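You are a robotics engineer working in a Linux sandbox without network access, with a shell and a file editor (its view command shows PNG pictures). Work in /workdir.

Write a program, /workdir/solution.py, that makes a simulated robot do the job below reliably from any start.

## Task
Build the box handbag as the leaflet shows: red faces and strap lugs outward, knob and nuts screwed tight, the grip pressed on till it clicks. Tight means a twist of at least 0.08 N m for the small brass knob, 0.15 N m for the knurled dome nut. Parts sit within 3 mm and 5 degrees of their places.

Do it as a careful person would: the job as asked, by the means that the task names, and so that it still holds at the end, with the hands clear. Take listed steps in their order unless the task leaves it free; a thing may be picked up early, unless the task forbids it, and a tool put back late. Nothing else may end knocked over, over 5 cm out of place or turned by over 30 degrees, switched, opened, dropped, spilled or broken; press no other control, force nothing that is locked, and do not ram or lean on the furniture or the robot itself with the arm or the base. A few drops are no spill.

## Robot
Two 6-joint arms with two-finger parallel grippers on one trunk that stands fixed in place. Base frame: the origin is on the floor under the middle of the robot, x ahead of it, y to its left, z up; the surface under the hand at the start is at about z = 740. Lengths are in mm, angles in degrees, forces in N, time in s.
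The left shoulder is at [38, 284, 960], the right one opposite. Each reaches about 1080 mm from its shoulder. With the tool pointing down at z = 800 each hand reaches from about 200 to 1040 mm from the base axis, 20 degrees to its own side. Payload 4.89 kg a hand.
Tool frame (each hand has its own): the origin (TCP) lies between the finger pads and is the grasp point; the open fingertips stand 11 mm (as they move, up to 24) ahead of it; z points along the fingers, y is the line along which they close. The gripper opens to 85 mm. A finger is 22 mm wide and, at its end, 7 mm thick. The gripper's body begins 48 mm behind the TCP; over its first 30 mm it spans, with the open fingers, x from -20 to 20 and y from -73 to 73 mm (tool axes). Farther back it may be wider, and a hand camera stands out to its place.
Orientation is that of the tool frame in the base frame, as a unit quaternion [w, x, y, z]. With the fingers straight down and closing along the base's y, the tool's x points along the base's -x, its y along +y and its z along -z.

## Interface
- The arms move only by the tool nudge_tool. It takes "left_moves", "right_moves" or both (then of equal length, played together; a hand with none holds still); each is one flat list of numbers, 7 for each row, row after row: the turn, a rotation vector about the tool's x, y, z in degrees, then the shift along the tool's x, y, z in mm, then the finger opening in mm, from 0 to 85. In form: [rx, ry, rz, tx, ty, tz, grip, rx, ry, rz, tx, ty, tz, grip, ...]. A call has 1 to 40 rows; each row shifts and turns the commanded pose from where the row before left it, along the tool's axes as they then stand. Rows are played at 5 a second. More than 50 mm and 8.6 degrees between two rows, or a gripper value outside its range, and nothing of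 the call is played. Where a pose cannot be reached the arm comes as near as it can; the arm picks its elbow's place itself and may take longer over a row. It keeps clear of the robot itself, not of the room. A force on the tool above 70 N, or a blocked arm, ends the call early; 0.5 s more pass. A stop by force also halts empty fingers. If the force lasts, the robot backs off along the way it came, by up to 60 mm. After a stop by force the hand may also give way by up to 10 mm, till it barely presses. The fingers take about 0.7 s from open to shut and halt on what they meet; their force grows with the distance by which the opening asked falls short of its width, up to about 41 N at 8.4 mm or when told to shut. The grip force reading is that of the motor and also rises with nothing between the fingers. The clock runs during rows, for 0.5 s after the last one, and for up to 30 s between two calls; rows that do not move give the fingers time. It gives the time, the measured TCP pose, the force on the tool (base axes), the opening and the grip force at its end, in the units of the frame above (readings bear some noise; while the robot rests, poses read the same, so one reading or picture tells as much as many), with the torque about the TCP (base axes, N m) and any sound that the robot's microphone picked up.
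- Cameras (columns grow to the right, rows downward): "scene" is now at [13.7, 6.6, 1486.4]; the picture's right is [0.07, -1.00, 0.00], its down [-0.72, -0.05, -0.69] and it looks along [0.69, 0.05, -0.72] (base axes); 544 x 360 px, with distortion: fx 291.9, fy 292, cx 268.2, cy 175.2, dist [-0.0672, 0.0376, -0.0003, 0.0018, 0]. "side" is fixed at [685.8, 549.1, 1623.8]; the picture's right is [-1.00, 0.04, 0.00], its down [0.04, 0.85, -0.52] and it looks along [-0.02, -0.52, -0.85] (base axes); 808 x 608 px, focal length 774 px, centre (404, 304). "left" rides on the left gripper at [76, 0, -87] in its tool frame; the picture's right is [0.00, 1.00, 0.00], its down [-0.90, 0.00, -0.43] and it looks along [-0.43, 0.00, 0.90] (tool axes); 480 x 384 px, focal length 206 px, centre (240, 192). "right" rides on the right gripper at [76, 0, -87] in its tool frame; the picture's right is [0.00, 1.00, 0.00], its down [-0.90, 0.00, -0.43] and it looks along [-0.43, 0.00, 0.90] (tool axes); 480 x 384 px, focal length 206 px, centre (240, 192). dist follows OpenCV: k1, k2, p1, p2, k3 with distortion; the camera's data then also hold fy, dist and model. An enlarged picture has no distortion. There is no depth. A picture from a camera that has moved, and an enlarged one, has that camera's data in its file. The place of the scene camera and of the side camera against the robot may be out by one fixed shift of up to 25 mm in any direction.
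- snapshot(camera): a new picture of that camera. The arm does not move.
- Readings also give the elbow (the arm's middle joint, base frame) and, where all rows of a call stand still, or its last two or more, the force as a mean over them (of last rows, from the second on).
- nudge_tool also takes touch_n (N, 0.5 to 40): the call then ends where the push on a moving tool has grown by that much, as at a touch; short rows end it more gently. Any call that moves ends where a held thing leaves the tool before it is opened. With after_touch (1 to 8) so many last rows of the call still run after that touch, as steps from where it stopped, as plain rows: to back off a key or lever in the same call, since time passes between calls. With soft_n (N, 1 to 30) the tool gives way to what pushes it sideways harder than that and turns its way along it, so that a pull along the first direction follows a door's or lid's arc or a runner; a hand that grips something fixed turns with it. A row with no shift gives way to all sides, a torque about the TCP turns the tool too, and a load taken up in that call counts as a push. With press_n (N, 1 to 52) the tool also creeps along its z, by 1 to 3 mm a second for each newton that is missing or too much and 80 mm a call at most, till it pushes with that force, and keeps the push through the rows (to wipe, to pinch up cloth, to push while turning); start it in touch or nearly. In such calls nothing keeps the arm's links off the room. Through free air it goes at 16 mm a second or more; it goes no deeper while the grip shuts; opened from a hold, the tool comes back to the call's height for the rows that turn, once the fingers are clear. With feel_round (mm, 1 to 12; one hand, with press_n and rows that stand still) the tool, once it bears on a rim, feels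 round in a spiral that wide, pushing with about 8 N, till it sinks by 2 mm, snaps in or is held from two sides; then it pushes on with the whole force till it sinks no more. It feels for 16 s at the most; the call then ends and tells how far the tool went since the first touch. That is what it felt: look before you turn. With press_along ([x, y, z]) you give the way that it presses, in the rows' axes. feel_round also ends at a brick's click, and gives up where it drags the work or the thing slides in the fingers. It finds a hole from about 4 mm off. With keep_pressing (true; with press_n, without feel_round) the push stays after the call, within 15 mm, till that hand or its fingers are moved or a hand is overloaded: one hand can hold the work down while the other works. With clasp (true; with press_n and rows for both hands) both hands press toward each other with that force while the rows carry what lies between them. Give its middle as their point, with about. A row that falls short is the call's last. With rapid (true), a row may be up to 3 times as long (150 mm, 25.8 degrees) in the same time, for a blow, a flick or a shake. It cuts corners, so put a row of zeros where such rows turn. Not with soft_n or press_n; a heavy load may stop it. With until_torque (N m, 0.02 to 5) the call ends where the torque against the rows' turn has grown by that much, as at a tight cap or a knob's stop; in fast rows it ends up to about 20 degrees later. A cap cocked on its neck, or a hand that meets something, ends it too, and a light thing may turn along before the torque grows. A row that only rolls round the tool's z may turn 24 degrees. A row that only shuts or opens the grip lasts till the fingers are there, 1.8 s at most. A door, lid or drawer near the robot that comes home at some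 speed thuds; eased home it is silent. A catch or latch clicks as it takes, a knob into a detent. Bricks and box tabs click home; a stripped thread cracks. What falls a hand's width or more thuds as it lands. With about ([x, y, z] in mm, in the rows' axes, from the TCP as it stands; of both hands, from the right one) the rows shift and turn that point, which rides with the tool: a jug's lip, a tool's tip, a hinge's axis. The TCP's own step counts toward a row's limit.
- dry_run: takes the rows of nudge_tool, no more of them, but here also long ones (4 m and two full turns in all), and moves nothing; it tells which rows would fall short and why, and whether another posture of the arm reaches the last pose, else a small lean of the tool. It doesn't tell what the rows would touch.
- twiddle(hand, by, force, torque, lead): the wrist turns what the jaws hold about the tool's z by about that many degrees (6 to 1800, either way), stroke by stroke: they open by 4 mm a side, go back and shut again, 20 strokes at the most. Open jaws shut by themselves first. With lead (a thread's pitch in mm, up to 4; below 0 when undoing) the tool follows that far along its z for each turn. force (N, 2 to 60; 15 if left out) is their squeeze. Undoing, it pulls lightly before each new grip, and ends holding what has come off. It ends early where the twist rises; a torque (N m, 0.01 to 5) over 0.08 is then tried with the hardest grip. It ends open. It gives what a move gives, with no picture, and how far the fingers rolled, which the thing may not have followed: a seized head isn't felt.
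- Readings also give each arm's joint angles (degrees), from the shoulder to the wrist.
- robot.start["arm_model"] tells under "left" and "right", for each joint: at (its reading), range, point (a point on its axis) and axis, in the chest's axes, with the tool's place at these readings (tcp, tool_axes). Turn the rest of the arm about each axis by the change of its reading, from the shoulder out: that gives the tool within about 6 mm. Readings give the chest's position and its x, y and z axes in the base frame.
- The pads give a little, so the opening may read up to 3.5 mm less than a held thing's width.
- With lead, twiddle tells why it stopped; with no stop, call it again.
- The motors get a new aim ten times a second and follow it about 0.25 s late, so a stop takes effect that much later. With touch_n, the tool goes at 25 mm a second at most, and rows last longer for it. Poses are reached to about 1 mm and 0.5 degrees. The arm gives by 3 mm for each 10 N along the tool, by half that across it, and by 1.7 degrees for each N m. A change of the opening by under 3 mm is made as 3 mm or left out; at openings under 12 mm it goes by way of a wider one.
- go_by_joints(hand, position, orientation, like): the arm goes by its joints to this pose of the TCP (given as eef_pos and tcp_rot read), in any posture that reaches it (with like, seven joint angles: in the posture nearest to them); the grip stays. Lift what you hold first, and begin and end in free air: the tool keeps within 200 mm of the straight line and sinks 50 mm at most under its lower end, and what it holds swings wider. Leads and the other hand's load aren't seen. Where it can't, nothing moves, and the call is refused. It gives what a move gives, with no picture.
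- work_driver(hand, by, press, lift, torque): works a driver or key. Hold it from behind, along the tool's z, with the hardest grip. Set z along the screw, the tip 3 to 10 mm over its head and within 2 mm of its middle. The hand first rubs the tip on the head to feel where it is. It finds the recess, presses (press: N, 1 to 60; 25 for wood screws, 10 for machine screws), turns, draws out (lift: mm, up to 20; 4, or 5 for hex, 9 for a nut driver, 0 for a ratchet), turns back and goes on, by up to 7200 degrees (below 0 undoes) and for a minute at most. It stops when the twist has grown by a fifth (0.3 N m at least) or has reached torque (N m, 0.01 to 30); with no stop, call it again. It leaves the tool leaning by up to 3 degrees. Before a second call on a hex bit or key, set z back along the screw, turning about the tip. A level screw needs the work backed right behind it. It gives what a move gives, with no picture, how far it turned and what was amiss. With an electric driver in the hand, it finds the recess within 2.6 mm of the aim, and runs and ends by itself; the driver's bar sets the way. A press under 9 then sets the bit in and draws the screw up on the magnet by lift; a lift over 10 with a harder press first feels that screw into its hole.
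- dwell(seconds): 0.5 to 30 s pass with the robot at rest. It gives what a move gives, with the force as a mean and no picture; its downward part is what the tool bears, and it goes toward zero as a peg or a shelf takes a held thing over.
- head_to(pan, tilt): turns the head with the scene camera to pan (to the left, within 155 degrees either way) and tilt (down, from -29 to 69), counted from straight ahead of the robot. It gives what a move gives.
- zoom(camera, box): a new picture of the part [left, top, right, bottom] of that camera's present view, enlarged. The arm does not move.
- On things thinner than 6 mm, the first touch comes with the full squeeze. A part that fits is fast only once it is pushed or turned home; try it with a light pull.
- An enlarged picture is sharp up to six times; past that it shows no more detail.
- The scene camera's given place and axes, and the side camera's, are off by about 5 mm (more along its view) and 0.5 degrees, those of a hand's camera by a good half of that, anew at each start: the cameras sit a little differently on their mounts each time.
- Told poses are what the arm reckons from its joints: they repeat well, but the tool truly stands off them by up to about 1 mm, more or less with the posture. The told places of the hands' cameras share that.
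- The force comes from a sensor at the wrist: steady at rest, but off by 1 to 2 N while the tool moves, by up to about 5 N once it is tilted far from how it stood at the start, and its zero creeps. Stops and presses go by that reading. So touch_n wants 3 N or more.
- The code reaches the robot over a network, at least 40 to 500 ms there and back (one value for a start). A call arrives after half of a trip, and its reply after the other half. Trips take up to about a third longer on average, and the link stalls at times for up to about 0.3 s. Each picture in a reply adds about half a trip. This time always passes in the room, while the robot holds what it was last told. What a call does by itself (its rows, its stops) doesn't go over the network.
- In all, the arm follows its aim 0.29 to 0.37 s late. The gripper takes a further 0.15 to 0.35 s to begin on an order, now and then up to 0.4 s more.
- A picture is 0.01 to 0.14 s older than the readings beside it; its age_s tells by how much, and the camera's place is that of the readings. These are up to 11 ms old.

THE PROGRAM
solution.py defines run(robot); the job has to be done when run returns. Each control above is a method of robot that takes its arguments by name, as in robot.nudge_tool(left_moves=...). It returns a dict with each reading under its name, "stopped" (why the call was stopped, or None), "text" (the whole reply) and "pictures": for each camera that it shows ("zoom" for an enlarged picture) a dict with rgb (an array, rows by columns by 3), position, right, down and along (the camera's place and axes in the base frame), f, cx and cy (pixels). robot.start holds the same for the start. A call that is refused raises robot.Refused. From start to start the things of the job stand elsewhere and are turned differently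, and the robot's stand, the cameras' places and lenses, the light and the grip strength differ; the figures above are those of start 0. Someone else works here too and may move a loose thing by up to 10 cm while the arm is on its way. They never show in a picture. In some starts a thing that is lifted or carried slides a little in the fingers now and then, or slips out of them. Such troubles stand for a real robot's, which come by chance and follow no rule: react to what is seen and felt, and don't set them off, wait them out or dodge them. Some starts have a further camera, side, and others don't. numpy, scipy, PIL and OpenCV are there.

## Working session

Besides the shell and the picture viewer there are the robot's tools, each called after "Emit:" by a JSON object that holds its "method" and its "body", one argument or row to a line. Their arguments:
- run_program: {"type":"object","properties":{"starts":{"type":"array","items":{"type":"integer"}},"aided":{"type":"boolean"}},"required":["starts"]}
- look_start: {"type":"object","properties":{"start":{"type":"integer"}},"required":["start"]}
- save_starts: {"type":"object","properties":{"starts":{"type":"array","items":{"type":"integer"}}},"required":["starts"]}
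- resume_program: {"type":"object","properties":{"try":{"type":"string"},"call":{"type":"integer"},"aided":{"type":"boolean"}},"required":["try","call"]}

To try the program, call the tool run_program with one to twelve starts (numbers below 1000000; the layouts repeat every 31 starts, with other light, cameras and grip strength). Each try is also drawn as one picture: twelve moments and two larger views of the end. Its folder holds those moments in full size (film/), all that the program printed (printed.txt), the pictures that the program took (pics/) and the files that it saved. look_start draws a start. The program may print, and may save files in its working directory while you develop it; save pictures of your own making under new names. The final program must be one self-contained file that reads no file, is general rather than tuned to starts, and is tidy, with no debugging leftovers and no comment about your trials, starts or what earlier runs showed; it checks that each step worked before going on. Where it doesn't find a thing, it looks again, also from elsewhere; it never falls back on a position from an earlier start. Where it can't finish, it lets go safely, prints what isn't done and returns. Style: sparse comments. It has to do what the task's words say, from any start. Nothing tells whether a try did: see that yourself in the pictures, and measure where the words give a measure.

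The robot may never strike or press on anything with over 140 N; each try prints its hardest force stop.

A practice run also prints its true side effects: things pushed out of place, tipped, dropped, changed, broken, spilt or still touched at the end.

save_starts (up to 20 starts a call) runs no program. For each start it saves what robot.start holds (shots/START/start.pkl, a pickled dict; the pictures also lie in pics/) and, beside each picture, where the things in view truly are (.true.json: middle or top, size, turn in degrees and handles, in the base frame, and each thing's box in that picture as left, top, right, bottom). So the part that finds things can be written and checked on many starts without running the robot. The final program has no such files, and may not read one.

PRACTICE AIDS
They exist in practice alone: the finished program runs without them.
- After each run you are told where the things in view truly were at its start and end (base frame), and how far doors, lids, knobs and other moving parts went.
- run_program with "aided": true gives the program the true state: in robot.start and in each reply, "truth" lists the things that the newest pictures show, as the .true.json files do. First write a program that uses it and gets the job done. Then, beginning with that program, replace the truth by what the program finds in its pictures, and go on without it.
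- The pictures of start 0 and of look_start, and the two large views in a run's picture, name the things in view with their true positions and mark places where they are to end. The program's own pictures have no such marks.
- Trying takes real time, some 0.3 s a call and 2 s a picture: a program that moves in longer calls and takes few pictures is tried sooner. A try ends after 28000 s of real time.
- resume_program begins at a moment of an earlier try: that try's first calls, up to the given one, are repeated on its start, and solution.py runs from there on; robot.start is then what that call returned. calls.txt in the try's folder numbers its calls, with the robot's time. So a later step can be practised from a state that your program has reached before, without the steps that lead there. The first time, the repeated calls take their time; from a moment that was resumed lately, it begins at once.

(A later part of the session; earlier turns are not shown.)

Emit:
{"method": "run_program", "body": {
  "starts": [0,3,4,7,9,11,14,16,17,19],
  "aided": true
}}

```text
start 0: the program ran to its end; ended at 1829 s after 791 calls; force stops 0; side effects: none; picture: runs/024_start0/film.png
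truly, at the start (base frame, mm): walnut bag end middle [653.0, 189.0, 790.0], turned 109.0 degrees; walnut bag end middle [666.0, 330.0, 790.0], turned 149.0 degrees; badge leather panel middle [745.0, 250.0, 787.0], turned -90.0 degrees; cream divider middle [795.0, 250.0, 783.0], turned -90.0 degrees; pocket leather panel middle [847.0, 250.0, 787.0], turned 90.0 degrees; walnut bag rim middle [866.0, -308.0, 757.0], turned -96.0 degrees; leather bag top middle [725.0, -228.0, 758.0], turned 89.0 degrees; strap lug middle [650.0, 81.0, 759.0], turned 90.0 degrees; black collar middle [904.0, 82.0, 745.0], turned -178.0 degrees; strap lug middle [650.0, -81.0, 759.0], turned -90.0 degrees; black collar middle [548.0, -168.0, 745.0], turned -53.0 degrees; brass bag handle middle [675.0, -260.0, 779.0], turned -90.0 degrees; small brass knob middle [598.0, -83.0, 757.0], turned 180.0 degrees; black leather grip middle [653.0, 5.0, 757.0], turned -133.0 degrees; knurled dome nut middle [699.0, 253.0, 758.0], turned -90.0 degrees; knurled dome nut middle [594.0, 142.0, 758.0], turned 178.0 degrees
truly, at the end (base frame, mm): walnut bag end middle [771.0, 89.0, 806.0], turned 90.0 degrees; walnut bag end middle [771.0, -87.0, 806.0], turned -90.0 degrees; badge leather panel middle [749.0, 1.0, 808.0], turned -90.0 degrees; cream divider middle [771.0, 1.0, 804.0], turned -90.0 degrees; pocket leather panel middle [793.0, 1.0, 808.0], turned 90.0 degrees; walnut bag rim middle [771.0, 0.0, 851.0], turned 90.0 degrees; leather bag top middle [771.0, 0.0, 858.0], turned -90.0 degrees; strap lug middle [771.0, 99.0, 857.0], turned 90.0 degrees; black collar middle [771.0, 88.0, 864.0], turned 96.0 degrees; strap lug middle [770.0, -98.0, 857.0], turned -90.0 degrees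; black collar middle [770.0, -88.0, 864.0], turned 38.0 degrees; brass bag handle middle [770.0, 1.0, 899.0], turned -90.0 degrees; small brass knob middle [771.0, 0.0, 868.0], turned 50.0 degrees; black leather grip middle [770.0, 1.0, 927.0], turned 90.0 degrees; knurled dome nut middle [771.0, 88.0, 882.0], turned -6.0 degrees; knurled dome nut middle [770.0, -88.0, 882.0], turned -43.0 degrees
[215] the rim slipped out of the fingers
[791] The handbag is built.

start 3: the program ran to its end; ended at 2442 s after 989 calls; force stops 0; side effects: none; picture: runs/024_start3/film.png
truly, at the start (base frame, mm): walnut bag end middle [620.0, 383.0, 790.0], turned -11.0 degrees; walnut bag end middle [513.0, 126.0, 790.0], turned -121.0 degrees; badge leather panel middle [695.0, 300.0, 787.0], turned -90.0 degrees; cream divider middle [745.0, 300.0, 783.0], turned -90.0 degrees; pocket leather panel middle [797.0, 300.0, 787.0], turned 90.0 degrees; walnut bag rim middle [828.0, -211.0, 757.0], turned 60.0 degrees; leather bag top middle [700.0, -200.0, 758.0], turned -90.0 degrees; strap lug middle [600.0, 131.0, 759.0], turned 90.0 degrees; black collar middle [622.0, 284.0, 754.0], turned 142.0 degrees; strap lug middle [600.0, -31.0, 759.0], turned -90.0 degrees; black collar middle [497.0, 71.0, 749.0], turned -100.0 degrees; brass bag handle middle [557.0, -271.0, 779.0], turned -42.0 degrees; small brass knob middle [651.0, 133.0, 757.0], turned -54.0 degrees; black leather grip middle [581.0, 57.0, 757.0], turned 158.0 degrees; knurled dome nut middle [535.0, 379.0, 758.0], turned 117.0 degrees; knurled dome nut middle [789.0, 50.0, 758.0], turned 51.0 degrees
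truly, at the end (base frame, mm): walnut bag end middle [721.0, -38.0, 806.0], turned -90.0 degrees; walnut bag end middle [722.0, 139.0, 806.0], turned 90.0 degrees; badge leather panel middle [700.0, 51.0, 808.0], turned -90.0 degrees; cream divider middle [721.0, 51.0, 804.0], turned -90.0 degrees; pocket leather panel middle [743.0, 51.0, 808.0], turned 90.0 degrees; walnut bag rim middle [721.0, 51.0, 851.0], turned -90.0 degrees; leather bag top middle [721.0, 50.0, 858.0], turned -90.0 degrees; strap lug middle [722.0, 149.0, 857.0], turned 90.0 degrees; black collar middle [721.0, 139.0, 864.0], turned -38.0 degrees; strap lug middle [720.0, -48.0, 857.0], turned -90.0 degrees; black collar middle [721.0, -38.0, 864.0], turned -94.0 degrees; brass bag handle middle [721.0, 51.0, 899.0], turned 90.0 degrees; small brass knob middle [721.0, 50.0, 868.0], turned -85.0 degrees; black leather grip middle [721.0, 51.0, 927.0], turned 90.0 degrees; knurled dome nut middle [720.0, -38.0, 882.0], turned -117.0 degrees; knurled dome nut middle [721.0, 138.0, 882.0], turned -63.0 degrees
[446] the collar was not found
[510] found no way to take the collar
[989] The handbag is built.

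start 4: the program did not end by itself; ended at 136 s after 81 calls; force stops 0; side effects: none; picture: runs/024_start4/film.png
truly, at the start (base frame, mm): walnut bag end middle [597.0, 250.0, 790.0], turned 48.0 degrees; walnut bag end middle [837.0, -52.0, 766.0], turned 120.0 degrees; badge leather panel middle [645.0, 200.0, 787.0], turned -90.0 degrees; cream divider middle [695.0, 200.0, 783.0], turned -90.0 degrees; pocket leather panel middle [747.0, 200.0, 787.0], turned 90.0 degrees; walnut bag rim middle [740.0, -300.0, 761.0], turned -90.0 degrees; leather bag top middle [656.0, -322.0, 758.0], turned 81.0 degrees; strap lug middle [550.0, 31.0, 759.0], turned 90.0 degrees; black collar middle [635.0, 78.0, 754.0], turned 171.0 degrees; strap lug middle [550.0, -131.0, 759.0], turned -90.0 degrees; black collar middle [477.0, -42.0, 754.0], turned 176.0 degrees; brass bag handle middle [462.0, -171.0, 779.0], turned 82.0 degrees; small brass knob middle [588.0, -118.0, 757.0], turned 110.0 degrees; black leather grip middle [543.0, -37.0, 757.0], turned -52.0 degrees; knurled dome nut middle [491.0, 135.0, 758.0], turned -94.0 degrees; knurled dome nut middle [539.0, -379.0, 758.0], turned -159.0 degrees
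truly, at the end (base frame, mm): walnut bag end middle [597.0, 250.0, 790.0], turned 48.0 degrees; walnut bag end middle [837.0, -52.0, 766.0], turned 120.0 degrees; badge leather panel middle [645.0, 200.0, 787.0], turned -90.0 degrees; cream divider middle [695.0, 200.0, 783.0], turned -90.0 degrees; pocket leather panel middle [747.0, 200.0, 787.0], turned 90.0 degrees; walnut bag rim middle [740.0, -300.0, 761.0], turned -90.0 degrees; leather bag top middle [656.0, -322.0, 758.0], turned 81.0 degrees; strap lug middle [550.0, 31.0, 759.0], turned 90.0 degrees; black collar middle [635.0, 78.0, 754.0], turned 171.0 degrees; strap lug middle [550.0, -131.0, 759.0], turned -90.0 degrees; black collar middle [477.0, -42.0, 754.0], turned 176.0 degrees; brass bag handle middle [462.0, -171.0, 779.0], turned 82.0 degrees; small brass knob middle [588.0, -118.0, 757.0], turned 110.0 degrees; black leather grip middle [543.0, -37.0, 757.0], turned -52.0 degrees; knurled dome nut middle [491.0, 135.0, 758.0], turned -94.0 degrees; knurled dome nut middle [539.0, -379.0, 758.0], turned -159.0 degrees

start 7: the program ran to its end; ended at 1633 s after 657 calls; force stops 0; side effects: none; picture: runs/024_start7/film.png
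truly, at the start (base frame, mm): walnut bag end middle [501.0, 169.0, 790.0], turned -144.0 degrees; walnut bag end middle [466.0, -15.0, 790.0], turned 1.0 degrees; badge leather panel middle [645.0, 150.0, 787.0], turned -90.0 degrees; cream divider middle [695.0, 150.0, 783.0], turned -90.0 degrees; pocket leather panel middle [747.0, 150.0, 787.0], turned 90.0 degrees; walnut bag rim middle [759.0, -423.0, 758.0], turned 70.0 degrees; leather bag top middle [650.0, -350.0, 758.0], turned -90.0 degrees; strap lug middle [550.0, -19.0, 759.0], turned 90.0 degrees; black collar middle [769.0, -189.0, 754.0], turned -135.0 degrees; strap lug middle [550.0, -181.0, 759.0], turned -90.0 degrees; black collar middle [491.0, -88.0, 754.0], turned 86.0 degrees; brass bag handle middle [550.0, -375.0, 779.0], turned -88.0 degrees; small brass knob middle [605.0, -25.0, 757.0], turned -102.0 degrees; black leather grip middle [547.0, -119.0, 757.0], turned -73.0 degrees; knurled dome nut middle [476.0, -129.0, 758.0], turned -53.0 degrees; knurled dome nut middle [464.0, -241.0, 758.0], turned -179.0 degrees
truly, at the end (base frame, mm): walnut bag end middle [669.0, -189.0, 806.0], turned -92.0 degrees; walnut bag end middle [671.0, -12.0, 806.0], turned 88.0 degrees; badge leather panel middle [648.0, -99.0, 808.0], turned -90.0 degrees; cream divider middle [670.0, -101.0, 804.0], turned -90.0 degrees; pocket leather panel middle [692.0, -100.0, 808.0], turned 90.0 degrees; walnut bag rim middle [671.0, -100.0, 851.0], turned -90.0 degrees; leather bag top middle [671.0, -99.0, 858.0], turned 90.0 degrees; strap lug middle [671.0, -1.0, 857.0], turned 90.0 degrees; black collar middle [670.0, -188.0, 864.0], turned 150.0 degrees; strap lug middle [670.0, -198.0, 857.0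], turned -91.0 degrees; black collar middle [671.0, -12.0, 864.0], turned 161.0 degrees; brass bag handle middle [670.0, -99.0, 899.0], turned -90.0 degrees; small brass knob middle [671.0, -99.0, 868.0], turned -135.0 degrees; black leather grip middle [670.0, -99.0, 927.0], turned -91.0 degrees; knurled dome nut middle [671.0, -12.0, 882.0], turned -149.0 degrees; knurled dome nut middle [670.0, -188.0, 882.0], turned 174.0 degrees
[657] The handbag is built.

start 9: the program ran to its end; ended at 1939 s after 919 calls; force stops 0; side effects: none; picture: runs/024_start9/film.png
truly, at the start (base frame, mm): walnut bag end middle [464.0, 231.0, 790.0], turned 104.0 degrees; walnut bag end middle [595.0, 266.0, 790.0], turned -47.0 degrees; badge leather panel middle [645.0, 200.0, 787.0], turned -90.0 degrees; cream divider middle [695.0, 200.0, 783.0], turned -90.0 degrees; pocket leather panel middle [747.0, 200.0, 787.0], turned 90.0 degrees; walnut bag rim middle [775.0, -283.0, 757.0], turned 131.0 degrees; leather bag top middle [650.0, -300.0, 758.0], turned -90.0 degrees; strap lug middle [550.0, 31.0, 759.0], turned 90.0 degrees; black collar middle [765.0, 75.0, 754.0], turned 112.0 degrees; strap lug middle [550.0, -131.0, 759.0], turned -90.0 degrees; black collar middle [742.0, -68.0, 754.0], turned -36.0 degrees; brass bag handle middle [511.0, -312.0, 779.0], turned -108.0 degrees; small brass knob middle [596.0, 3.0, 757.0], turned -133.0 degrees; black leather grip middle [506.0, 17.0, 757.0], turned -102.0 degrees; knurled dome nut middle [448.0, -131.0, 749.0], turned 6.0 degrees; knurled dome nut middle [643.0, -190.0, 758.0], turned 70.0 degrees
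truly, at the end (base frame, mm): walnut bag end middle [670.0, -139.0, 806.0], turned -90.0 degrees; walnut bag end middle [671.0, 38.0, 806.0], turned 89.0 degrees; badge leather panel middle [648.0, -50.0, 808.0], turned -90.0 degrees; cream divider middle [671.0, -51.0, 804.0], turned -90.0 degrees; pocket leather panel middle [692.0, -50.0, 808.0], turned 90.0 degrees; walnut bag rim middle [671.0, -51.0, 851.0], turned -90.0 degrees; leather bag top middle [672.0, -52.0, 858.0], turned 90.0 degrees; strap lug middle [671.0, 47.0, 857.0], turned 90.0 degrees; black collar middle [671.0, 37.0, 864.0], turned -159.0 degrees; strap lug middle [670.0, -149.0, 857.0], turned -90.0 degrees; black collar middle [670.0, -139.0, 864.0], turned 122.0 degrees; brass bag handle middle [670.0, -50.0, 899.0], turned 90.0 degrees; small brass knob middle [672.0, -52.0, 868.0], turned -64.0 degrees; black leather grip middle [670.0, -50.0, 927.0], turned -90.0 degrees; knurled dome nut middle [671.0, 37.0, 882.0], turned 74.0 degrees; knurled dome nut middle [670.0, -139.0, 882.0], turned 96.0 degrees
[180] the badge slipped (practice)
[332] the knob was not found
[380] the knob slipped out of the fingers
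[463] the knob slipped out of the fingers
[919] The handbag is built.

start 11: the program ran to its end; ended at 1932 s after 709 calls; force stops 0; side effects: none; picture: runs/024_start11/film.png
truly, at the start (base frame, mm): walnut bag end middle [473.0, 209.0, 790.0], turned -171.0 degrees; walnut bag end middle [745.0, 21.0, 790.0], turned 4.0 degrees; badge leather panel middle [645.0, 250.0, 787.0], turned -90.0 degrees; cream divider middle [695.0, 250.0, 783.0], turned -90.0 degrees; pocket leather panel middle [747.0, 250.0, 787.0], turned 90.0 degrees; walnut bag rim middle [802.0, -311.0, 752.0], turned -68.0 degrees; leather bag top middle [650.0, -250.0, 758.0], turned -90.0 degrees; strap lug middle [550.0, 81.0, 759.0], turned 90.0 degrees; black collar middle [815.0, 282.0, 745.0], turned -157.0 degrees; strap lug middle [550.0, -81.0, 759.0], turned -90.0 degrees; black collar middle [639.0, 143.0, 754.0], turned -180.0 degrees; brass bag handle middle [478.0, -242.0, 779.0], turned -91.0 degrees; small brass knob middle [614.0, -15.0, 757.0], turned -32.0 degrees; black leather grip middle [520.0, 0.0, 757.0], turned -90.0 degrees; knurled dome nut middle [449.0, -103.0, 749.0], turned 115.0 degrees; knurled dome nut middle [672.0, -153.0, 758.0], turned -159.0 degrees
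truly, at the end (base frame, mm): walnut bag end middle [670.0, -89.0, 806.0], turned -91.0 degrees; walnut bag end middle [670.0, 88.0, 806.0], turned 90.0 degrees; badge leather panel middle [649.0, 0.0, 808.0], turned -90.0 degrees; cream divider middle [670.0, -1.0, 804.0], turned -90.0 degrees; pocket leather panel middle [692.0, -1.0, 808.0], turned 90.0 degrees; walnut bag rim middle [671.0, 0.0, 851.0], turned 90.0 degrees; leather bag top middle [671.0, 0.0, 858.0], turned 90.0 degrees; strap lug middle [671.0, 98.0, 857.0], turned 90.0 degrees; black collar middle [671.0, -88.0, 864.0], turned 84.0 degrees; strap lug middle [671.0, -98.0, 857.0], turned -90.0 degrees; black collar middle [671.0, 88.0, 864.0], turned 59.0 degrees; brass bag handle middle [671.0, -1.0, 899.0], turned -90.0 degrees; small brass knob middle [671.0, 0.0, 868.0], turned -36.0 degrees; black leather grip middle [671.0, -1.0, 927.0], turned -90.0 degrees; knurled dome nut middle [671.0, 88.0, 882.0], turned 140.0 degrees; knurled dome nut middle [670.0, -88.0, 882.0], turned -120.0 degrees
[709] The handbag is built.

start 14: the program ran to its end; ended at 1908 s after 847 calls; force stops 0; side effects: none; picture: runs/024_start14/film.png
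truly, at the start (base frame, mm): walnut bag end middle [550.0, 38.0, 790.0], turned -105.0 degrees; walnut bag end middle [497.0, 130.0, 790.0], turned 83.0 degrees; badge leather panel middle [595.0, 150.0, 787.0], turned -90.0 degrees; cream divider middle [645.0, 150.0, 783.0], turned -90.0 degrees; pocket leather panel middle [697.0, 150.0, 787.0], turned 90.0 degrees; walnut bag rim middle [720.0, -140.0, 753.0], turned 77.0 degrees; leather bag top middle [608.0, -434.0, 758.0], turned -101.0 degrees; strap lug middle [500.0, -19.0, 759.0], turned 90.0 degrees; black collar middle [731.0, -23.0, 754.0], turned 69.0 degrees; strap lug middle [500.0, -181.0, 759.0], turned -90.0 degrees; black collar middle [384.0, -257.0, 745.0], turned -63.0 degrees; brass bag handle middle [561.0, -292.0, 779.0], turned -167.0 degrees; small brass knob middle [556.0, -141.0, 757.0], turned 101.0 degrees; black leather grip middle [455.0, -121.0, 757.0], turned 87.0 degrees; knurled dome nut middle [414.0, 159.0, 758.0], turned 3.0 degrees; knurled dome nut middle [429.0, 84.0, 758.0], turned -85.0 degrees
truly, at the end (base frame, mm): walnut bag end middle [620.0, -11.0, 806.0], turned 91.0 degrees; walnut bag end middle [622.0, -187.0, 806.0], turned -89.0 degrees; badge leather panel middle [599.0, -99.0, 808.0], turned -89.0 degrees; cream divider middle [621.0, -99.0, 804.0], turned -89.0 degrees; pocket leather panel middle [643.0, -99.0, 808.0], turned 91.0 degrees; walnut bag rim middle [621.0, -100.0, 851.0], turned -89.0 degrees; leather bag top middle [621.0, -100.0, 858.0], turned 91.0 degrees; strap lug middle [620.0, -1.0, 857.0], turned 92.0 degrees; black collar middle [619.0, -11.0, 864.0], turned -16.0 degrees; strap lug middle [622.0, -199.0, 857.0], turned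 -89.0 degrees; black collar middle [622.0, -188.0, 864.0], turned -137.0 degrees; brass bag handle middle [620.0, -99.0, 899.0], turned -89.0 degrees; small brass knob middle [621.0, -100.0, 868.0], turned 15.0 degrees; black leather grip middle [620.0, -99.0, 927.0], turned 91.0 degrees; knurled dome nut middle [621.0, -188.0, 882.0], turned 143.0 degrees; knurled dome nut middle [620.0, -12.0, 882.0], turned 32.0 degrees
[267] the top slipped out of the fingers
[455] the collar slipped out of the fingers
[847] The handbag is built.

start 16: the program ran to its end; ended at 2420 s after 987 calls; force stops 0; side effects: none; picture: runs/024_start16/film.png
truly, at the start (base frame, mm): walnut bag end middle [950.0, 254.0, 750.0], turned -83.0 degrees; walnut bag end middle [607.0, 262.0, 790.0], turned -70.0 degrees; badge leather panel middle [745.0, 250.0, 787.0], turned -90.0 degrees; cream divider middle [795.0, 250.0, 783.0], turned -90.0 degrees; pocket leather panel middle [847.0, 250.0, 787.0], turned 90.0 degrees; walnut bag rim middle [896.0, -97.0, 752.0], turned -83.0 degrees; leather bag top middle [725.0, -306.0, 758.0], turned 93.0 degrees; strap lug middle [650.0, 81.0, 759.0], turned 90.0 degrees; black collar middle [549.0, -86.0, 745.0], turned 5.0 degrees; strap lug middle [650.0, -81.0, 759.0], turned -90.0 degrees; black collar middle [563.0, -48.0, 754.0], turned 61.0 degrees; brass bag handle middle [612.0, -296.0, 779.0], turned -127.0 degrees; small brass knob middle [607.0, -83.0, 757.0], turned -102.0 degrees; black leather grip middle [644.0, 12.0, 757.0], turned -62.0 degrees; knurled dome nut middle [673.0, 285.0, 758.0], turned -45.0 degrees; knurled dome nut middle [871.0, -228.0, 758.0], turned -155.0 degrees
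truly, at the end (base frame, mm): walnut bag end middle [770.0, -88.0, 806.0], turned -91.0 degrees; walnut bag end middle [772.0, 88.0, 806.0], turned 90.0 degrees; badge leather panel middle [749.0, 0.0, 808.0], turned -91.0 degrees; cream divider middle [771.0, 0.0, 804.0], turned -91.0 degrees; pocket leather panel middle [793.0, 0.0, 808.0], turned 89.0 degrees; walnut bag rim middle [771.0, 0.0, 851.0], turned 90.0 degrees; leather bag top middle [772.0, 0.0, 858.0], turned -90.0 degrees; strap lug middle [772.0, 98.0, 857.0], turned 87.0 degrees; black collar middle [770.0, -88.0, 864.0], turned -16.0 degrees; strap lug middle [770.0, -99.0, 857.0], turned -91.0 degrees; black collar middle [772.0, 88.0, 864.0], turned 63.0 degrees; brass bag handle middle [771.0, 0.0, 899.0], turned -90.0 degrees; small brass knob middle [772.0, 0.0, 868.0], turned -165.0 degrees; black leather grip middle [771.0, 0.0, 927.0], turned -90.0 degrees; knurled dome nut middle [771.0, 88.0, 882.0], turned 140.0 degrees; knurled dome nut middle [770.0, -88.0, 882.0], turned -149.0 degrees
[127] the end slipped out of the fingers
[174] the fingers missed the end
[400] the rim slipped out of the fingers
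[565] the lug slipped out of the fingers
[987] The handbag is built.

start 17: the program ran to its end; ended at 1835 s after 799 calls; force stops 0; side effects: none; picture: runs/024_start17/film.png
truly, at the start (base frame, mm): walnut bag end middle [539.0, 305.0, 790.0], turned -80.0 degrees; walnut bag end middle [695.0, -10.0, 790.0], turned 85.0 degrees; badge leather panel middle [595.0, 300.0, 787.0], turned -90.0 degrees; cream divider middle [645.0, 300.0, 783.0], turned -90.0 degrees; pocket leather panel middle [697.0, 300.0, 787.0], turned 90.0 degrees; walnut bag rim middle [737.0, -258.0, 757.0], turned -177.0 degrees; leather bag top middle [600.0, -200.0, 758.0], turned -90.0 degrees; strap lug middle [500.0, 131.0, 759.0], turned 90.0 degrees; black collar middle [396.0, 244.0, 745.0], turned 93.0 degrees; strap lug middle [500.0, -31.0, 759.0], turned -90.0 degrees; black collar middle [696.0, -154.0, 754.0], turned -138.0 degrees; brass bag handle middle [468.0, -239.0, 779.0], turned -149.0 degrees; small brass knob middle [557.0, 109.0, 757.0], turned 73.0 degrees; black leather grip middle [459.0, 25.0, 757.0], turned 78.0 degrees; knurled dome nut middle [414.0, 23.0, 758.0], turned -104.0 degrees; knurled dome nut middle [428.0, 133.0, 758.0], turned -21.0 degrees
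truly, at the end (base frame, mm): walnut bag end middle [622.0, -37.0, 806.0], turned -91.0 degrees; walnut bag end middle [622.0, 140.0, 806.0], turned 89.0 degrees; badge leather panel middle [600.0, 52.0, 808.0], turned -90.0 degrees; cream divider middle [622.0, 51.0, 804.0], turned -90.0 degrees; pocket leather panel middle [644.0, 51.0, 808.0], turned 90.0 degrees; walnut bag rim middle [622.0, 52.0, 851.0], turned -90.0 degrees; leather bag top middle [622.0, 52.0, 858.0], turned 90.0 degrees; strap lug middle [621.0, 150.0, 857.0], turned 90.0 degrees; black collar middle [622.0, 139.0, 864.0], turned 24.0 degrees; strap lug middle [622.0, -47.0, 857.0], turned -89.0 degrees; black collar middle [622.0, -37.0, 864.0], turned -52.0 degrees; brass bag handle middle [622.0, 52.0, 899.0], turned 90.0 degrees; small brass knob middle [622.0, 52.0, 868.0], turned 73.0 degrees; black leather grip middle [622.0, 52.0, 927.0], turned 90.0 degrees; knurled dome nut middle [622.0, -37.0, 882.0], turned 130.0 degrees; knurled dome nut middle [621.0, 139.0, 882.0], turned 58.0 degrees
[733] the grip is not where it was
[799] The handbag is built.

start 19: the program ran to its end; ended at 1799 s after 833 calls; force stops 0; side effects: none; picture: runs/024_start19/film.png
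truly, at the start (base frame, mm): walnut bag end middle [451.0, 135.0, 790.0], turned -97.0 degrees; walnut bag end middle [412.0, 245.0, 790.0], turned 14.0 degrees; badge leather panel middle [595.0, 250.0, 787.0], turned -90.0 degrees; cream divider middle [645.0, 250.0, 783.0], turned -90.0 degrees; pocket leather panel middle [697.0, 250.0, 787.0], turned 90.0 degrees; walnut bag rim middle [736.0, -331.0, 757.0], turned 140.0 degrees; leather bag top middle [600.0, -250.0, 758.0], turned -90.0 degrees; strap lug middle [500.0, 81.0, 759.0], turned 90.0 degrees; black collar middle [450.0, 288.0, 754.0], turned -86.0 degrees; strap lug middle [500.0, -81.0, 759.0], turned -90.0 degrees; black collar middle [498.0, 198.0, 754.0], turned 91.0 degrees; brass bag handle middle [463.0, -258.0, 779.0], turned 57.0 degrees; small brass knob middle [552.0, 16.0, 757.0], turned 143.0 degrees; black leather grip middle [454.0, -84.0, 757.0], turned 120.0 degrees; knurled dome nut middle [446.0, 52.0, 758.0], turned -130.0 degrees; knurled dome nut middle [726.0, 54.0, 758.0], turned -2.0 degrees
truly, at the end (base frame, mm): walnut bag end middle [620.0, 88.0, 806.0], turned 89.0 degrees; walnut bag end middle [622.0, -88.0, 806.0], turned -89.0 degrees; badge leather panel middle [599.0, -1.0, 808.0], turned -89.0 degrees; cream divider middle [621.0, 0.0, 804.0], turned -89.0 degrees; pocket leather panel middle [643.0, 0.0, 808.0], turned 91.0 degrees; walnut bag rim middle [621.0, 0.0, 851.0], turned -89.0 degrees; leather bag top middle [621.0, 0.0, 858.0], turned 91.0 degrees; strap lug middle [620.0, 97.0, 857.0], turned 89.0 degrees; black collar middle [622.0, -89.0, 864.0], turned 164.0 degrees; strap lug middle [622.0, -99.0, 857.0], turned -87.0 degrees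; black collar middle [620.0, 87.0, 864.0], turned -109.0 degrees; brass bag handle middle [620.0, 0.0, 899.0], turned -89.0 degrees; small brass knob middle [621.0, 0.0, 868.0], turned 34.0 degrees; black leather grip middle [620.0, 0.0, 927.0], turned 91.0 degrees; knurled dome nut middle [621.0, -89.0, 882.0], turned -50.0 degrees; knurled dome nut middle [620.0, 87.0, 882.0], turned 27.0 degrees
[763] the fingers missed the grip
[833] The handbag is built.
```

```bash
cd /workdir; tail -8 runs/024_start4/log.txt | cut -c1-400; cat runs/024_start4/printed.txt; tail -3 runs/024_start4/calls.txt | cut -c1-300; ls -la runs/024_start4; free -m; dmesg 2>/dev/null | tail -5; cat /sys/fs/cgroup/memory.max /sys/fs/cgroup/memory.peak /sys/fs/cgroup/memory.events 2>/dev/null
```

```text
[63 109 w118 c11]   nudge l 12  [636.7, 95.7, 932.0] F [-1.0, 1.2, 0.2] T [-0.09, -0.08, -0.04] w 85.2 j 76.9 
[66 113 w122 c12]   nudge l 8  [668.1, 72.5, 944.1] F [-0.4, 0.2, -0.1] T [-0.03, -0.04, 0.0] w 85.2 j 108.7 
[69 118 w126 c12]   nudge l 11  [638.2, 54.1, 944.0] F [0.0, 0.0, -0.7] T [0.01, 0.02, -0.01] w 85.2 j 171.0 
[71 118 w132 c14] FIT4 calibrate board 0.76 moved [ 0.9   0.6  -0.   -0.    0.   -0.33] mid [624.88 -50.59 752.9 ] tilt 0
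[71 118 w139 c16] FIT5 calibrate board 0.72 moved [ 0.01  0.23 -0.   -0.    0.    0.07] mid [624.89 -50.36 752.9 ] tilt 0
[72 129 w145 c16]   nudge l 22  [379.8, 410.4, 1099.4] F [0.3, 0.0, -0.7] T [0.0, 0.07, -0.01] w 85.2 j -23.1 
[75 129 w150 c17] FIT6 calibrate_head board 0.7 moved [-0.  0. -0.  0. -0. -0.] mid [625.01 -50.13 752.9 ] tilt 0
[75 129 w151 c17] FIT7 calibrate_head board 0.7 moved [-0. -0. -0.  0. -0.  0.] mid [625.01 -50.13 752.9 ] tilt 0
79 134.0 s zoom
80 134.6 s zoom
81 135.3 s zoom
total 4788
drwxr-xr-x  4 agent agent    4096 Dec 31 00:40 .
drwxr-xr-x 75 agent agent    4096 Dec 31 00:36 ..
-rw-r--r--  1 agent agent    1366 Jan  1  1970 calls.txt
drwxr-xr-x  2 agent agent    4096 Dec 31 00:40 film
-rw-r--r--  1 agent agent 1577895 Jan  1  1970 film.png
-rw-r--r--  1 agent agent    3464 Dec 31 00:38 log.txt
drwxr-xr-x  2 agent agent    4096 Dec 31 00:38 pics
-rw-r--r--  1 agent agent       0 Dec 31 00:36 printed.txt
-rw-r--r--  1 agent agent  118030 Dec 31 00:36 solution.py
-rw-r--r--  1 agent agent 3174544 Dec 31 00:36 start.pkl
               total        used        free      shared  buff/cache   available
Mem:            3984         363        3554          13         307        3621
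Swap:              0           0           0
```

```bash
cd /workdir; for s in 0 3; do echo == $s; dev/brief.sh 024_start$s 210; done
```

```text
== 0
[75 96] STOCK FIT9 522s missing [] badge[746,251,787]t0 divider[796,251,783]t0 pocket[847,251,787]t2 handle[675,-260,779]t0 rim[867,-308,757]t11 top[727,-229,758]t0 end[666,331,790]t0 end[653,190,790]t0 grip[65
[75 96] end: takeL i:T h0.77(-0.5,0.1,-0.2,-0.2,0) mountL h0.84(-0.6,0.2,-0.2,-0.1,0) v-0.0 s:T
[100 169] end: takeL i:T h0.78(-0.1,0.2,-0.4,0,0.1) mountL h0.82(-0.2,0.2,-0.4,0.1,0.1) v-0.0 s:T
[125 218] divider: takeL i:T h0.89(-0.3,0.1,0.5,0,-0.2) mountL h0.81(2.0,-0.3,3.0,-0.6,-3.1) v1.4 s:T
[151 261] badge: takeL i:T h0.86(0.5,-0.1,0.2,0,0) mountL h0.88(0.8,0,0.2,0,0) v0.1 s:T
[177 304] pocket: takeL i:T h0.79(0.1,0.3,0,0,0) mountL h0.81(0.2,0.1,0,0,0) v-0.0 s:T
[204 347] rim: takeR i:T h0.82(0.3,-0.2,0.3,-0.4,-0.1) mountR
[215 373] !! the rim slipped out of the fingers
[215 373] survey:
[255 411] STOCK FIT102 13s missing [] handle[675,-260,779]t0 top[727,-228,758]t0 grip[653,5,757]t0 lug[650,81,759]t0 lug[650,-81,759]t0 nut[594,142,758]t0 nut[699,254,758]t0 knob[598,-83,757]t0 collar[904,82,74
[255 411] rim: takeR i:T h0.89(0.1,-0.1,0.2,-0.1,0) put_downR
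[269 463] rim: takeR i:T h0.77(0.1,0.6,0.3,0.8,-0.1) mountR h0.74(-0.1,-0.5,0.3,-0.8,-0.1) v0.1 s:T
[295 507] top: takeR i:T h0.84(0.1,-0.1,0.4,0,0.2) put_downR
[309 538] top: takeR i:T h0.88(0.4,-0.1,0,0,-0.2) mountR h0.87(0.6,-0.1,0,0,-0.2) v-1.3 s:T
[334 583] knob: takeR i:T h0.72(-0.9,-0.1,-0.3,0,0) mountR h0.69(-0.9,0,-0.3,0,0) v3.9 t1.3 t0.0 s:T
[383 802] lug: takeL i:T h0.8(-1.0,-0.1,0.5,0,-0.2) mountL h0.81(-1.0,0,0.5,0,-0.2) v-0.4 s:T y0.4
[411 847] lug: takeR i:T h0.78(0.3,0,0.3,0,-0.1) mountR h0.78(0.3,0.1,0.3,0,-0.1) v14.7 v-0.4 s:T y-1.1 y0.3
[442 900] collar: takeL i:T h0.83(0.3,0.1,-0.3,0,0.1) mountL h0.86(0.3,0.1,-0.3,0,0.1) v0.1 s:T y-0.8 y0.8
[469 946] collar: takeR i:T h0.81(-0.2,-0.1,0.4,0,0) mountR h0.85(-0.1,-0.1,0.4,0,0) v0.1 s:T y-1.1 y0.1
[496 991] handle: takeR i:T h0.83(-0.2,-0.2,0,0,-0.1) mountR h0.71(0,-0.1,0,0,-0.1) v3.8 s:T y-1.1 y-0.1
[527 1052] !! practice swing
[527 1052] nut: takeL i:T h0.77(-1.1,0,-0.2,0,-0.1) mountL h0.79(-1.1,0,-0.2,0,-0.1) v5.5 t0.7 t0.4 s:T y10.2 y0.1 y10.0 takeL i:T h0.74(-0.1,0.1,-0.2,0,-0.1) t0.2 t-0.2 SLACKEN y10.0 y-0.1 STRAIGHTEN
[643 1406] nut: takeL i:T h0.72(0.4,0,-0.2,0,-0.5) t-0.1 t-0.1 t0.4 s:T y0.1 y0.1
[675 1484] nut: takeL i:T h0.8(-0.8,0.1,0.2,0,-0.2) mountL h0.81(-0.8,0,0.2,0,-0.2) v5.6 t0.6 t0.3 s:T y0.3 y0.1
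[763 1778] grip: takeL i:T h0.82(0.6,0.1,0.8,0,0.2) mountL h0.75(1.7,0,0.8,0,0.2) v2.0 s:T y0.4 y-0.1
[791 1829] !! The handbag is built.
== 3
[81 120] STOCK FIT9 493s missing ['collar'] badge[698,300,787]t1 divider[746,300,783]t0 pocket[797,300,787]t2 handle[558,-272,779]t0 rim[830,-211,757]t4 top[699,-199,758]t0 end[621,382,790]t0 end[513,126,790]t0
[108 191] STOCK FIT10 18s missing ['collar'] badge[697,299,787]t0 divider[746,300,783]t0 pocket[797,300,787]t2 handle[558,-272,779]t0 rim[828,-210,761]t0 top[699,-200,758]t0 end[620,383,790]t0 end[513,126,790]t
[140 270] STOCK FIT11 26s missing ['collar'] badge[697,299,787]t0 divider[746,300,783]t0 pocket[797,300,787]t2 handle[558,-272,779]t0 rim[828,-210,761]t0 top[699,-200,758]t0 end[621,383,790]t0 end[513,126,790]t
[140 270] end: takeL i:T h0.83(-0.5,0,-0.1,-0.2,0) mountL h0.83(-0.5,0,-0.1,-0.3,0) v-0.1 s:T
[166 355] end: takeL i:T h0.83(-0.4,0,0,-0.2,0.2) mountL h0.85(-0.4,0.1,0,-0.2,0.2) v-0.1 s:T
[191 409] divider: takeL i:T h0.85(0.2,-0.1,0.3,0,-0.3) mountL h0.76(-0.1,0,0.3,0,-0.3) v-0.1 s:T
[217 458] badge: takeL i:T h0.79(0.1,-0.3,0.4,0,0) mountL h0.8(-0.2,-0.2,0.4,0,0) v-0.1 s:T
[243 508] pocket: takeL i:T h0.77(0,0.1,-0.5,0,0.1) mountL h0.78(-0.1,0.2,-0.5,0,0.1) v-0.1 s:T
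[269 557] rim: takeR i:T h0.51(-1.2,0.1,0.8,-0.2,0.1) mountR h0.8(1.0,-0.9,3.5,-2.6,-2.9) v1.2 s:T
[296 614] top: takeR i:T h0.87(0,-0.1,0,0,-0.2) mountR h0.88(0.1,-0.1,0,0,-0.2) v-0.4 s:T
[319 657] knob: takeL i:T h0.71(0.1,0,0.2,0,0.1) mountL h0.66(0.2,0,0.2,0,0.1) v3.6 t1.2 t0.3 s:T
[369 886] lug: takeL i:T h0.85(0.7,0.1,-0.3,0,-0.2) mountL h0.84(0.8,0,-0.3,0,-0.2) v-0.2 s:T y0.4
[394 930] lug: takeR i:T h0.81(-0.5,0,0,0,0) mountR h0.77(-0.5,0,0,0,0) v-0.3 s:T y0.1 y-0.2
[420 978] collar: takeL i:T h0.82(-0.1,0,0,0,0) mountL h0.87(-0.1,0,0,0,0) v-0.3 s:T y0.4 y0.1
[446 1032] collar:
[446 1032] !! the collar was not found
[446 1032] survey:
[484 1076] STOCK FIT207 6s missing ['collar'] handle[558,-272,779]t0 grip[582,57,757]t0 nut[790,50,759]t0 nut[535,379,758]t0
[510 1122] STOCK FIT208 7s missing [] handle[557,-272,779]t0 grip[581,57,757]t0 nut[790,50,759]t0 nut[535,379,758]t0 collar[693,353,745]t0
[510 1122] collar: SHOVE RESCUE
[510 1122] !! found no way to take the collar
[510 1122] survey:
[549 1198] STOCK FIT209 8s missing ['collar'] handle[558,-272,779]t0 grip[582,57,757]t0 nut[789,50,759]t0 nut[536,380,758]t0
[575 1246] STOCK FIT210 13s missing ['collar'] handle[557,-272,779]t0 grip[581,57,757]t0 nut[790,50,759]t0 nut[535,380,758]t0
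[607 1321] STOCK FIT211 12s missing [] handle[557,-272,779]t0 grip[581,57,757]t0 nut[790,50,759]t0 nut[535,379,758]t0 collar[498,71,749]t90
[607 1321] collar: takeL i:T h0.78(-0.8,0,0.3,0,0.1) put_downL
[622 1385] collar: takeL i:T h0.79(0,0,0.3,0,-0.2) put_downL
[636 1414] collar: takeL i:F[([721,139,864],-38,0),([560,200,754],136,180)]
[640 1420] collar: takeL i:T h0.81(0.4,0,-0.4,0,0) mountL h0.83(0.3,0,-0.4,0,0) v-0.1 s:T y0.4 y0.0
[665 1466] handle: takeR i:T h0.77(0,-0.1,-0.4,0,-0.2) mountR h0.76(0.6,-0.1,-0.4,0,-0.2) v1.1 s:T y0.5 y-0.0
[689 1515] nut: takeL i:T h0.76(-1.3,0,0.1,0,-0.2) put_downL
[704 1566] nut: takeL i:F[([535,379,758],117,0),([591,200,758],96,0)]
[708 1577] nut: takeL i:T h0.8(-0.5,0,-0.4,0,0) mountL h0.81(-0.6,0,-0.4,0,0) v6.2 t1.8 t0.3 s:T y0.9 y0.3
[804 1907] !! practice swing
[804 1907] nut: takeL i:T h0.77(-0.4,0,-0.4,0,0) mountL h0.8(-0.4,0,-0.4,0,0) v5.3 t1.6 t0.4 s:T y0.4 y-9.5 y-9.5 takeR i:T h0.73(0,-0.1,0.1,0,0.1) t0.3 t0.0 SLACKEN y-9.5 y0.6 STRAIGHTEN
[924 2286] nut: takeR i:T h0.68(0.5,-0.1,-0.1,0,-0.2) t0.1 t-0.1 t0.6 s:T y0.2 y0.4
[959 2377] grip: takeL i:T h0.85(-0.2,0,-0.2,0,0.2) mountL h0.84(-0.2,0,-0.2,0,0.2) v1.8 s:T y0.2 y-0.2
[989 2442] !! The handbag is built.
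```

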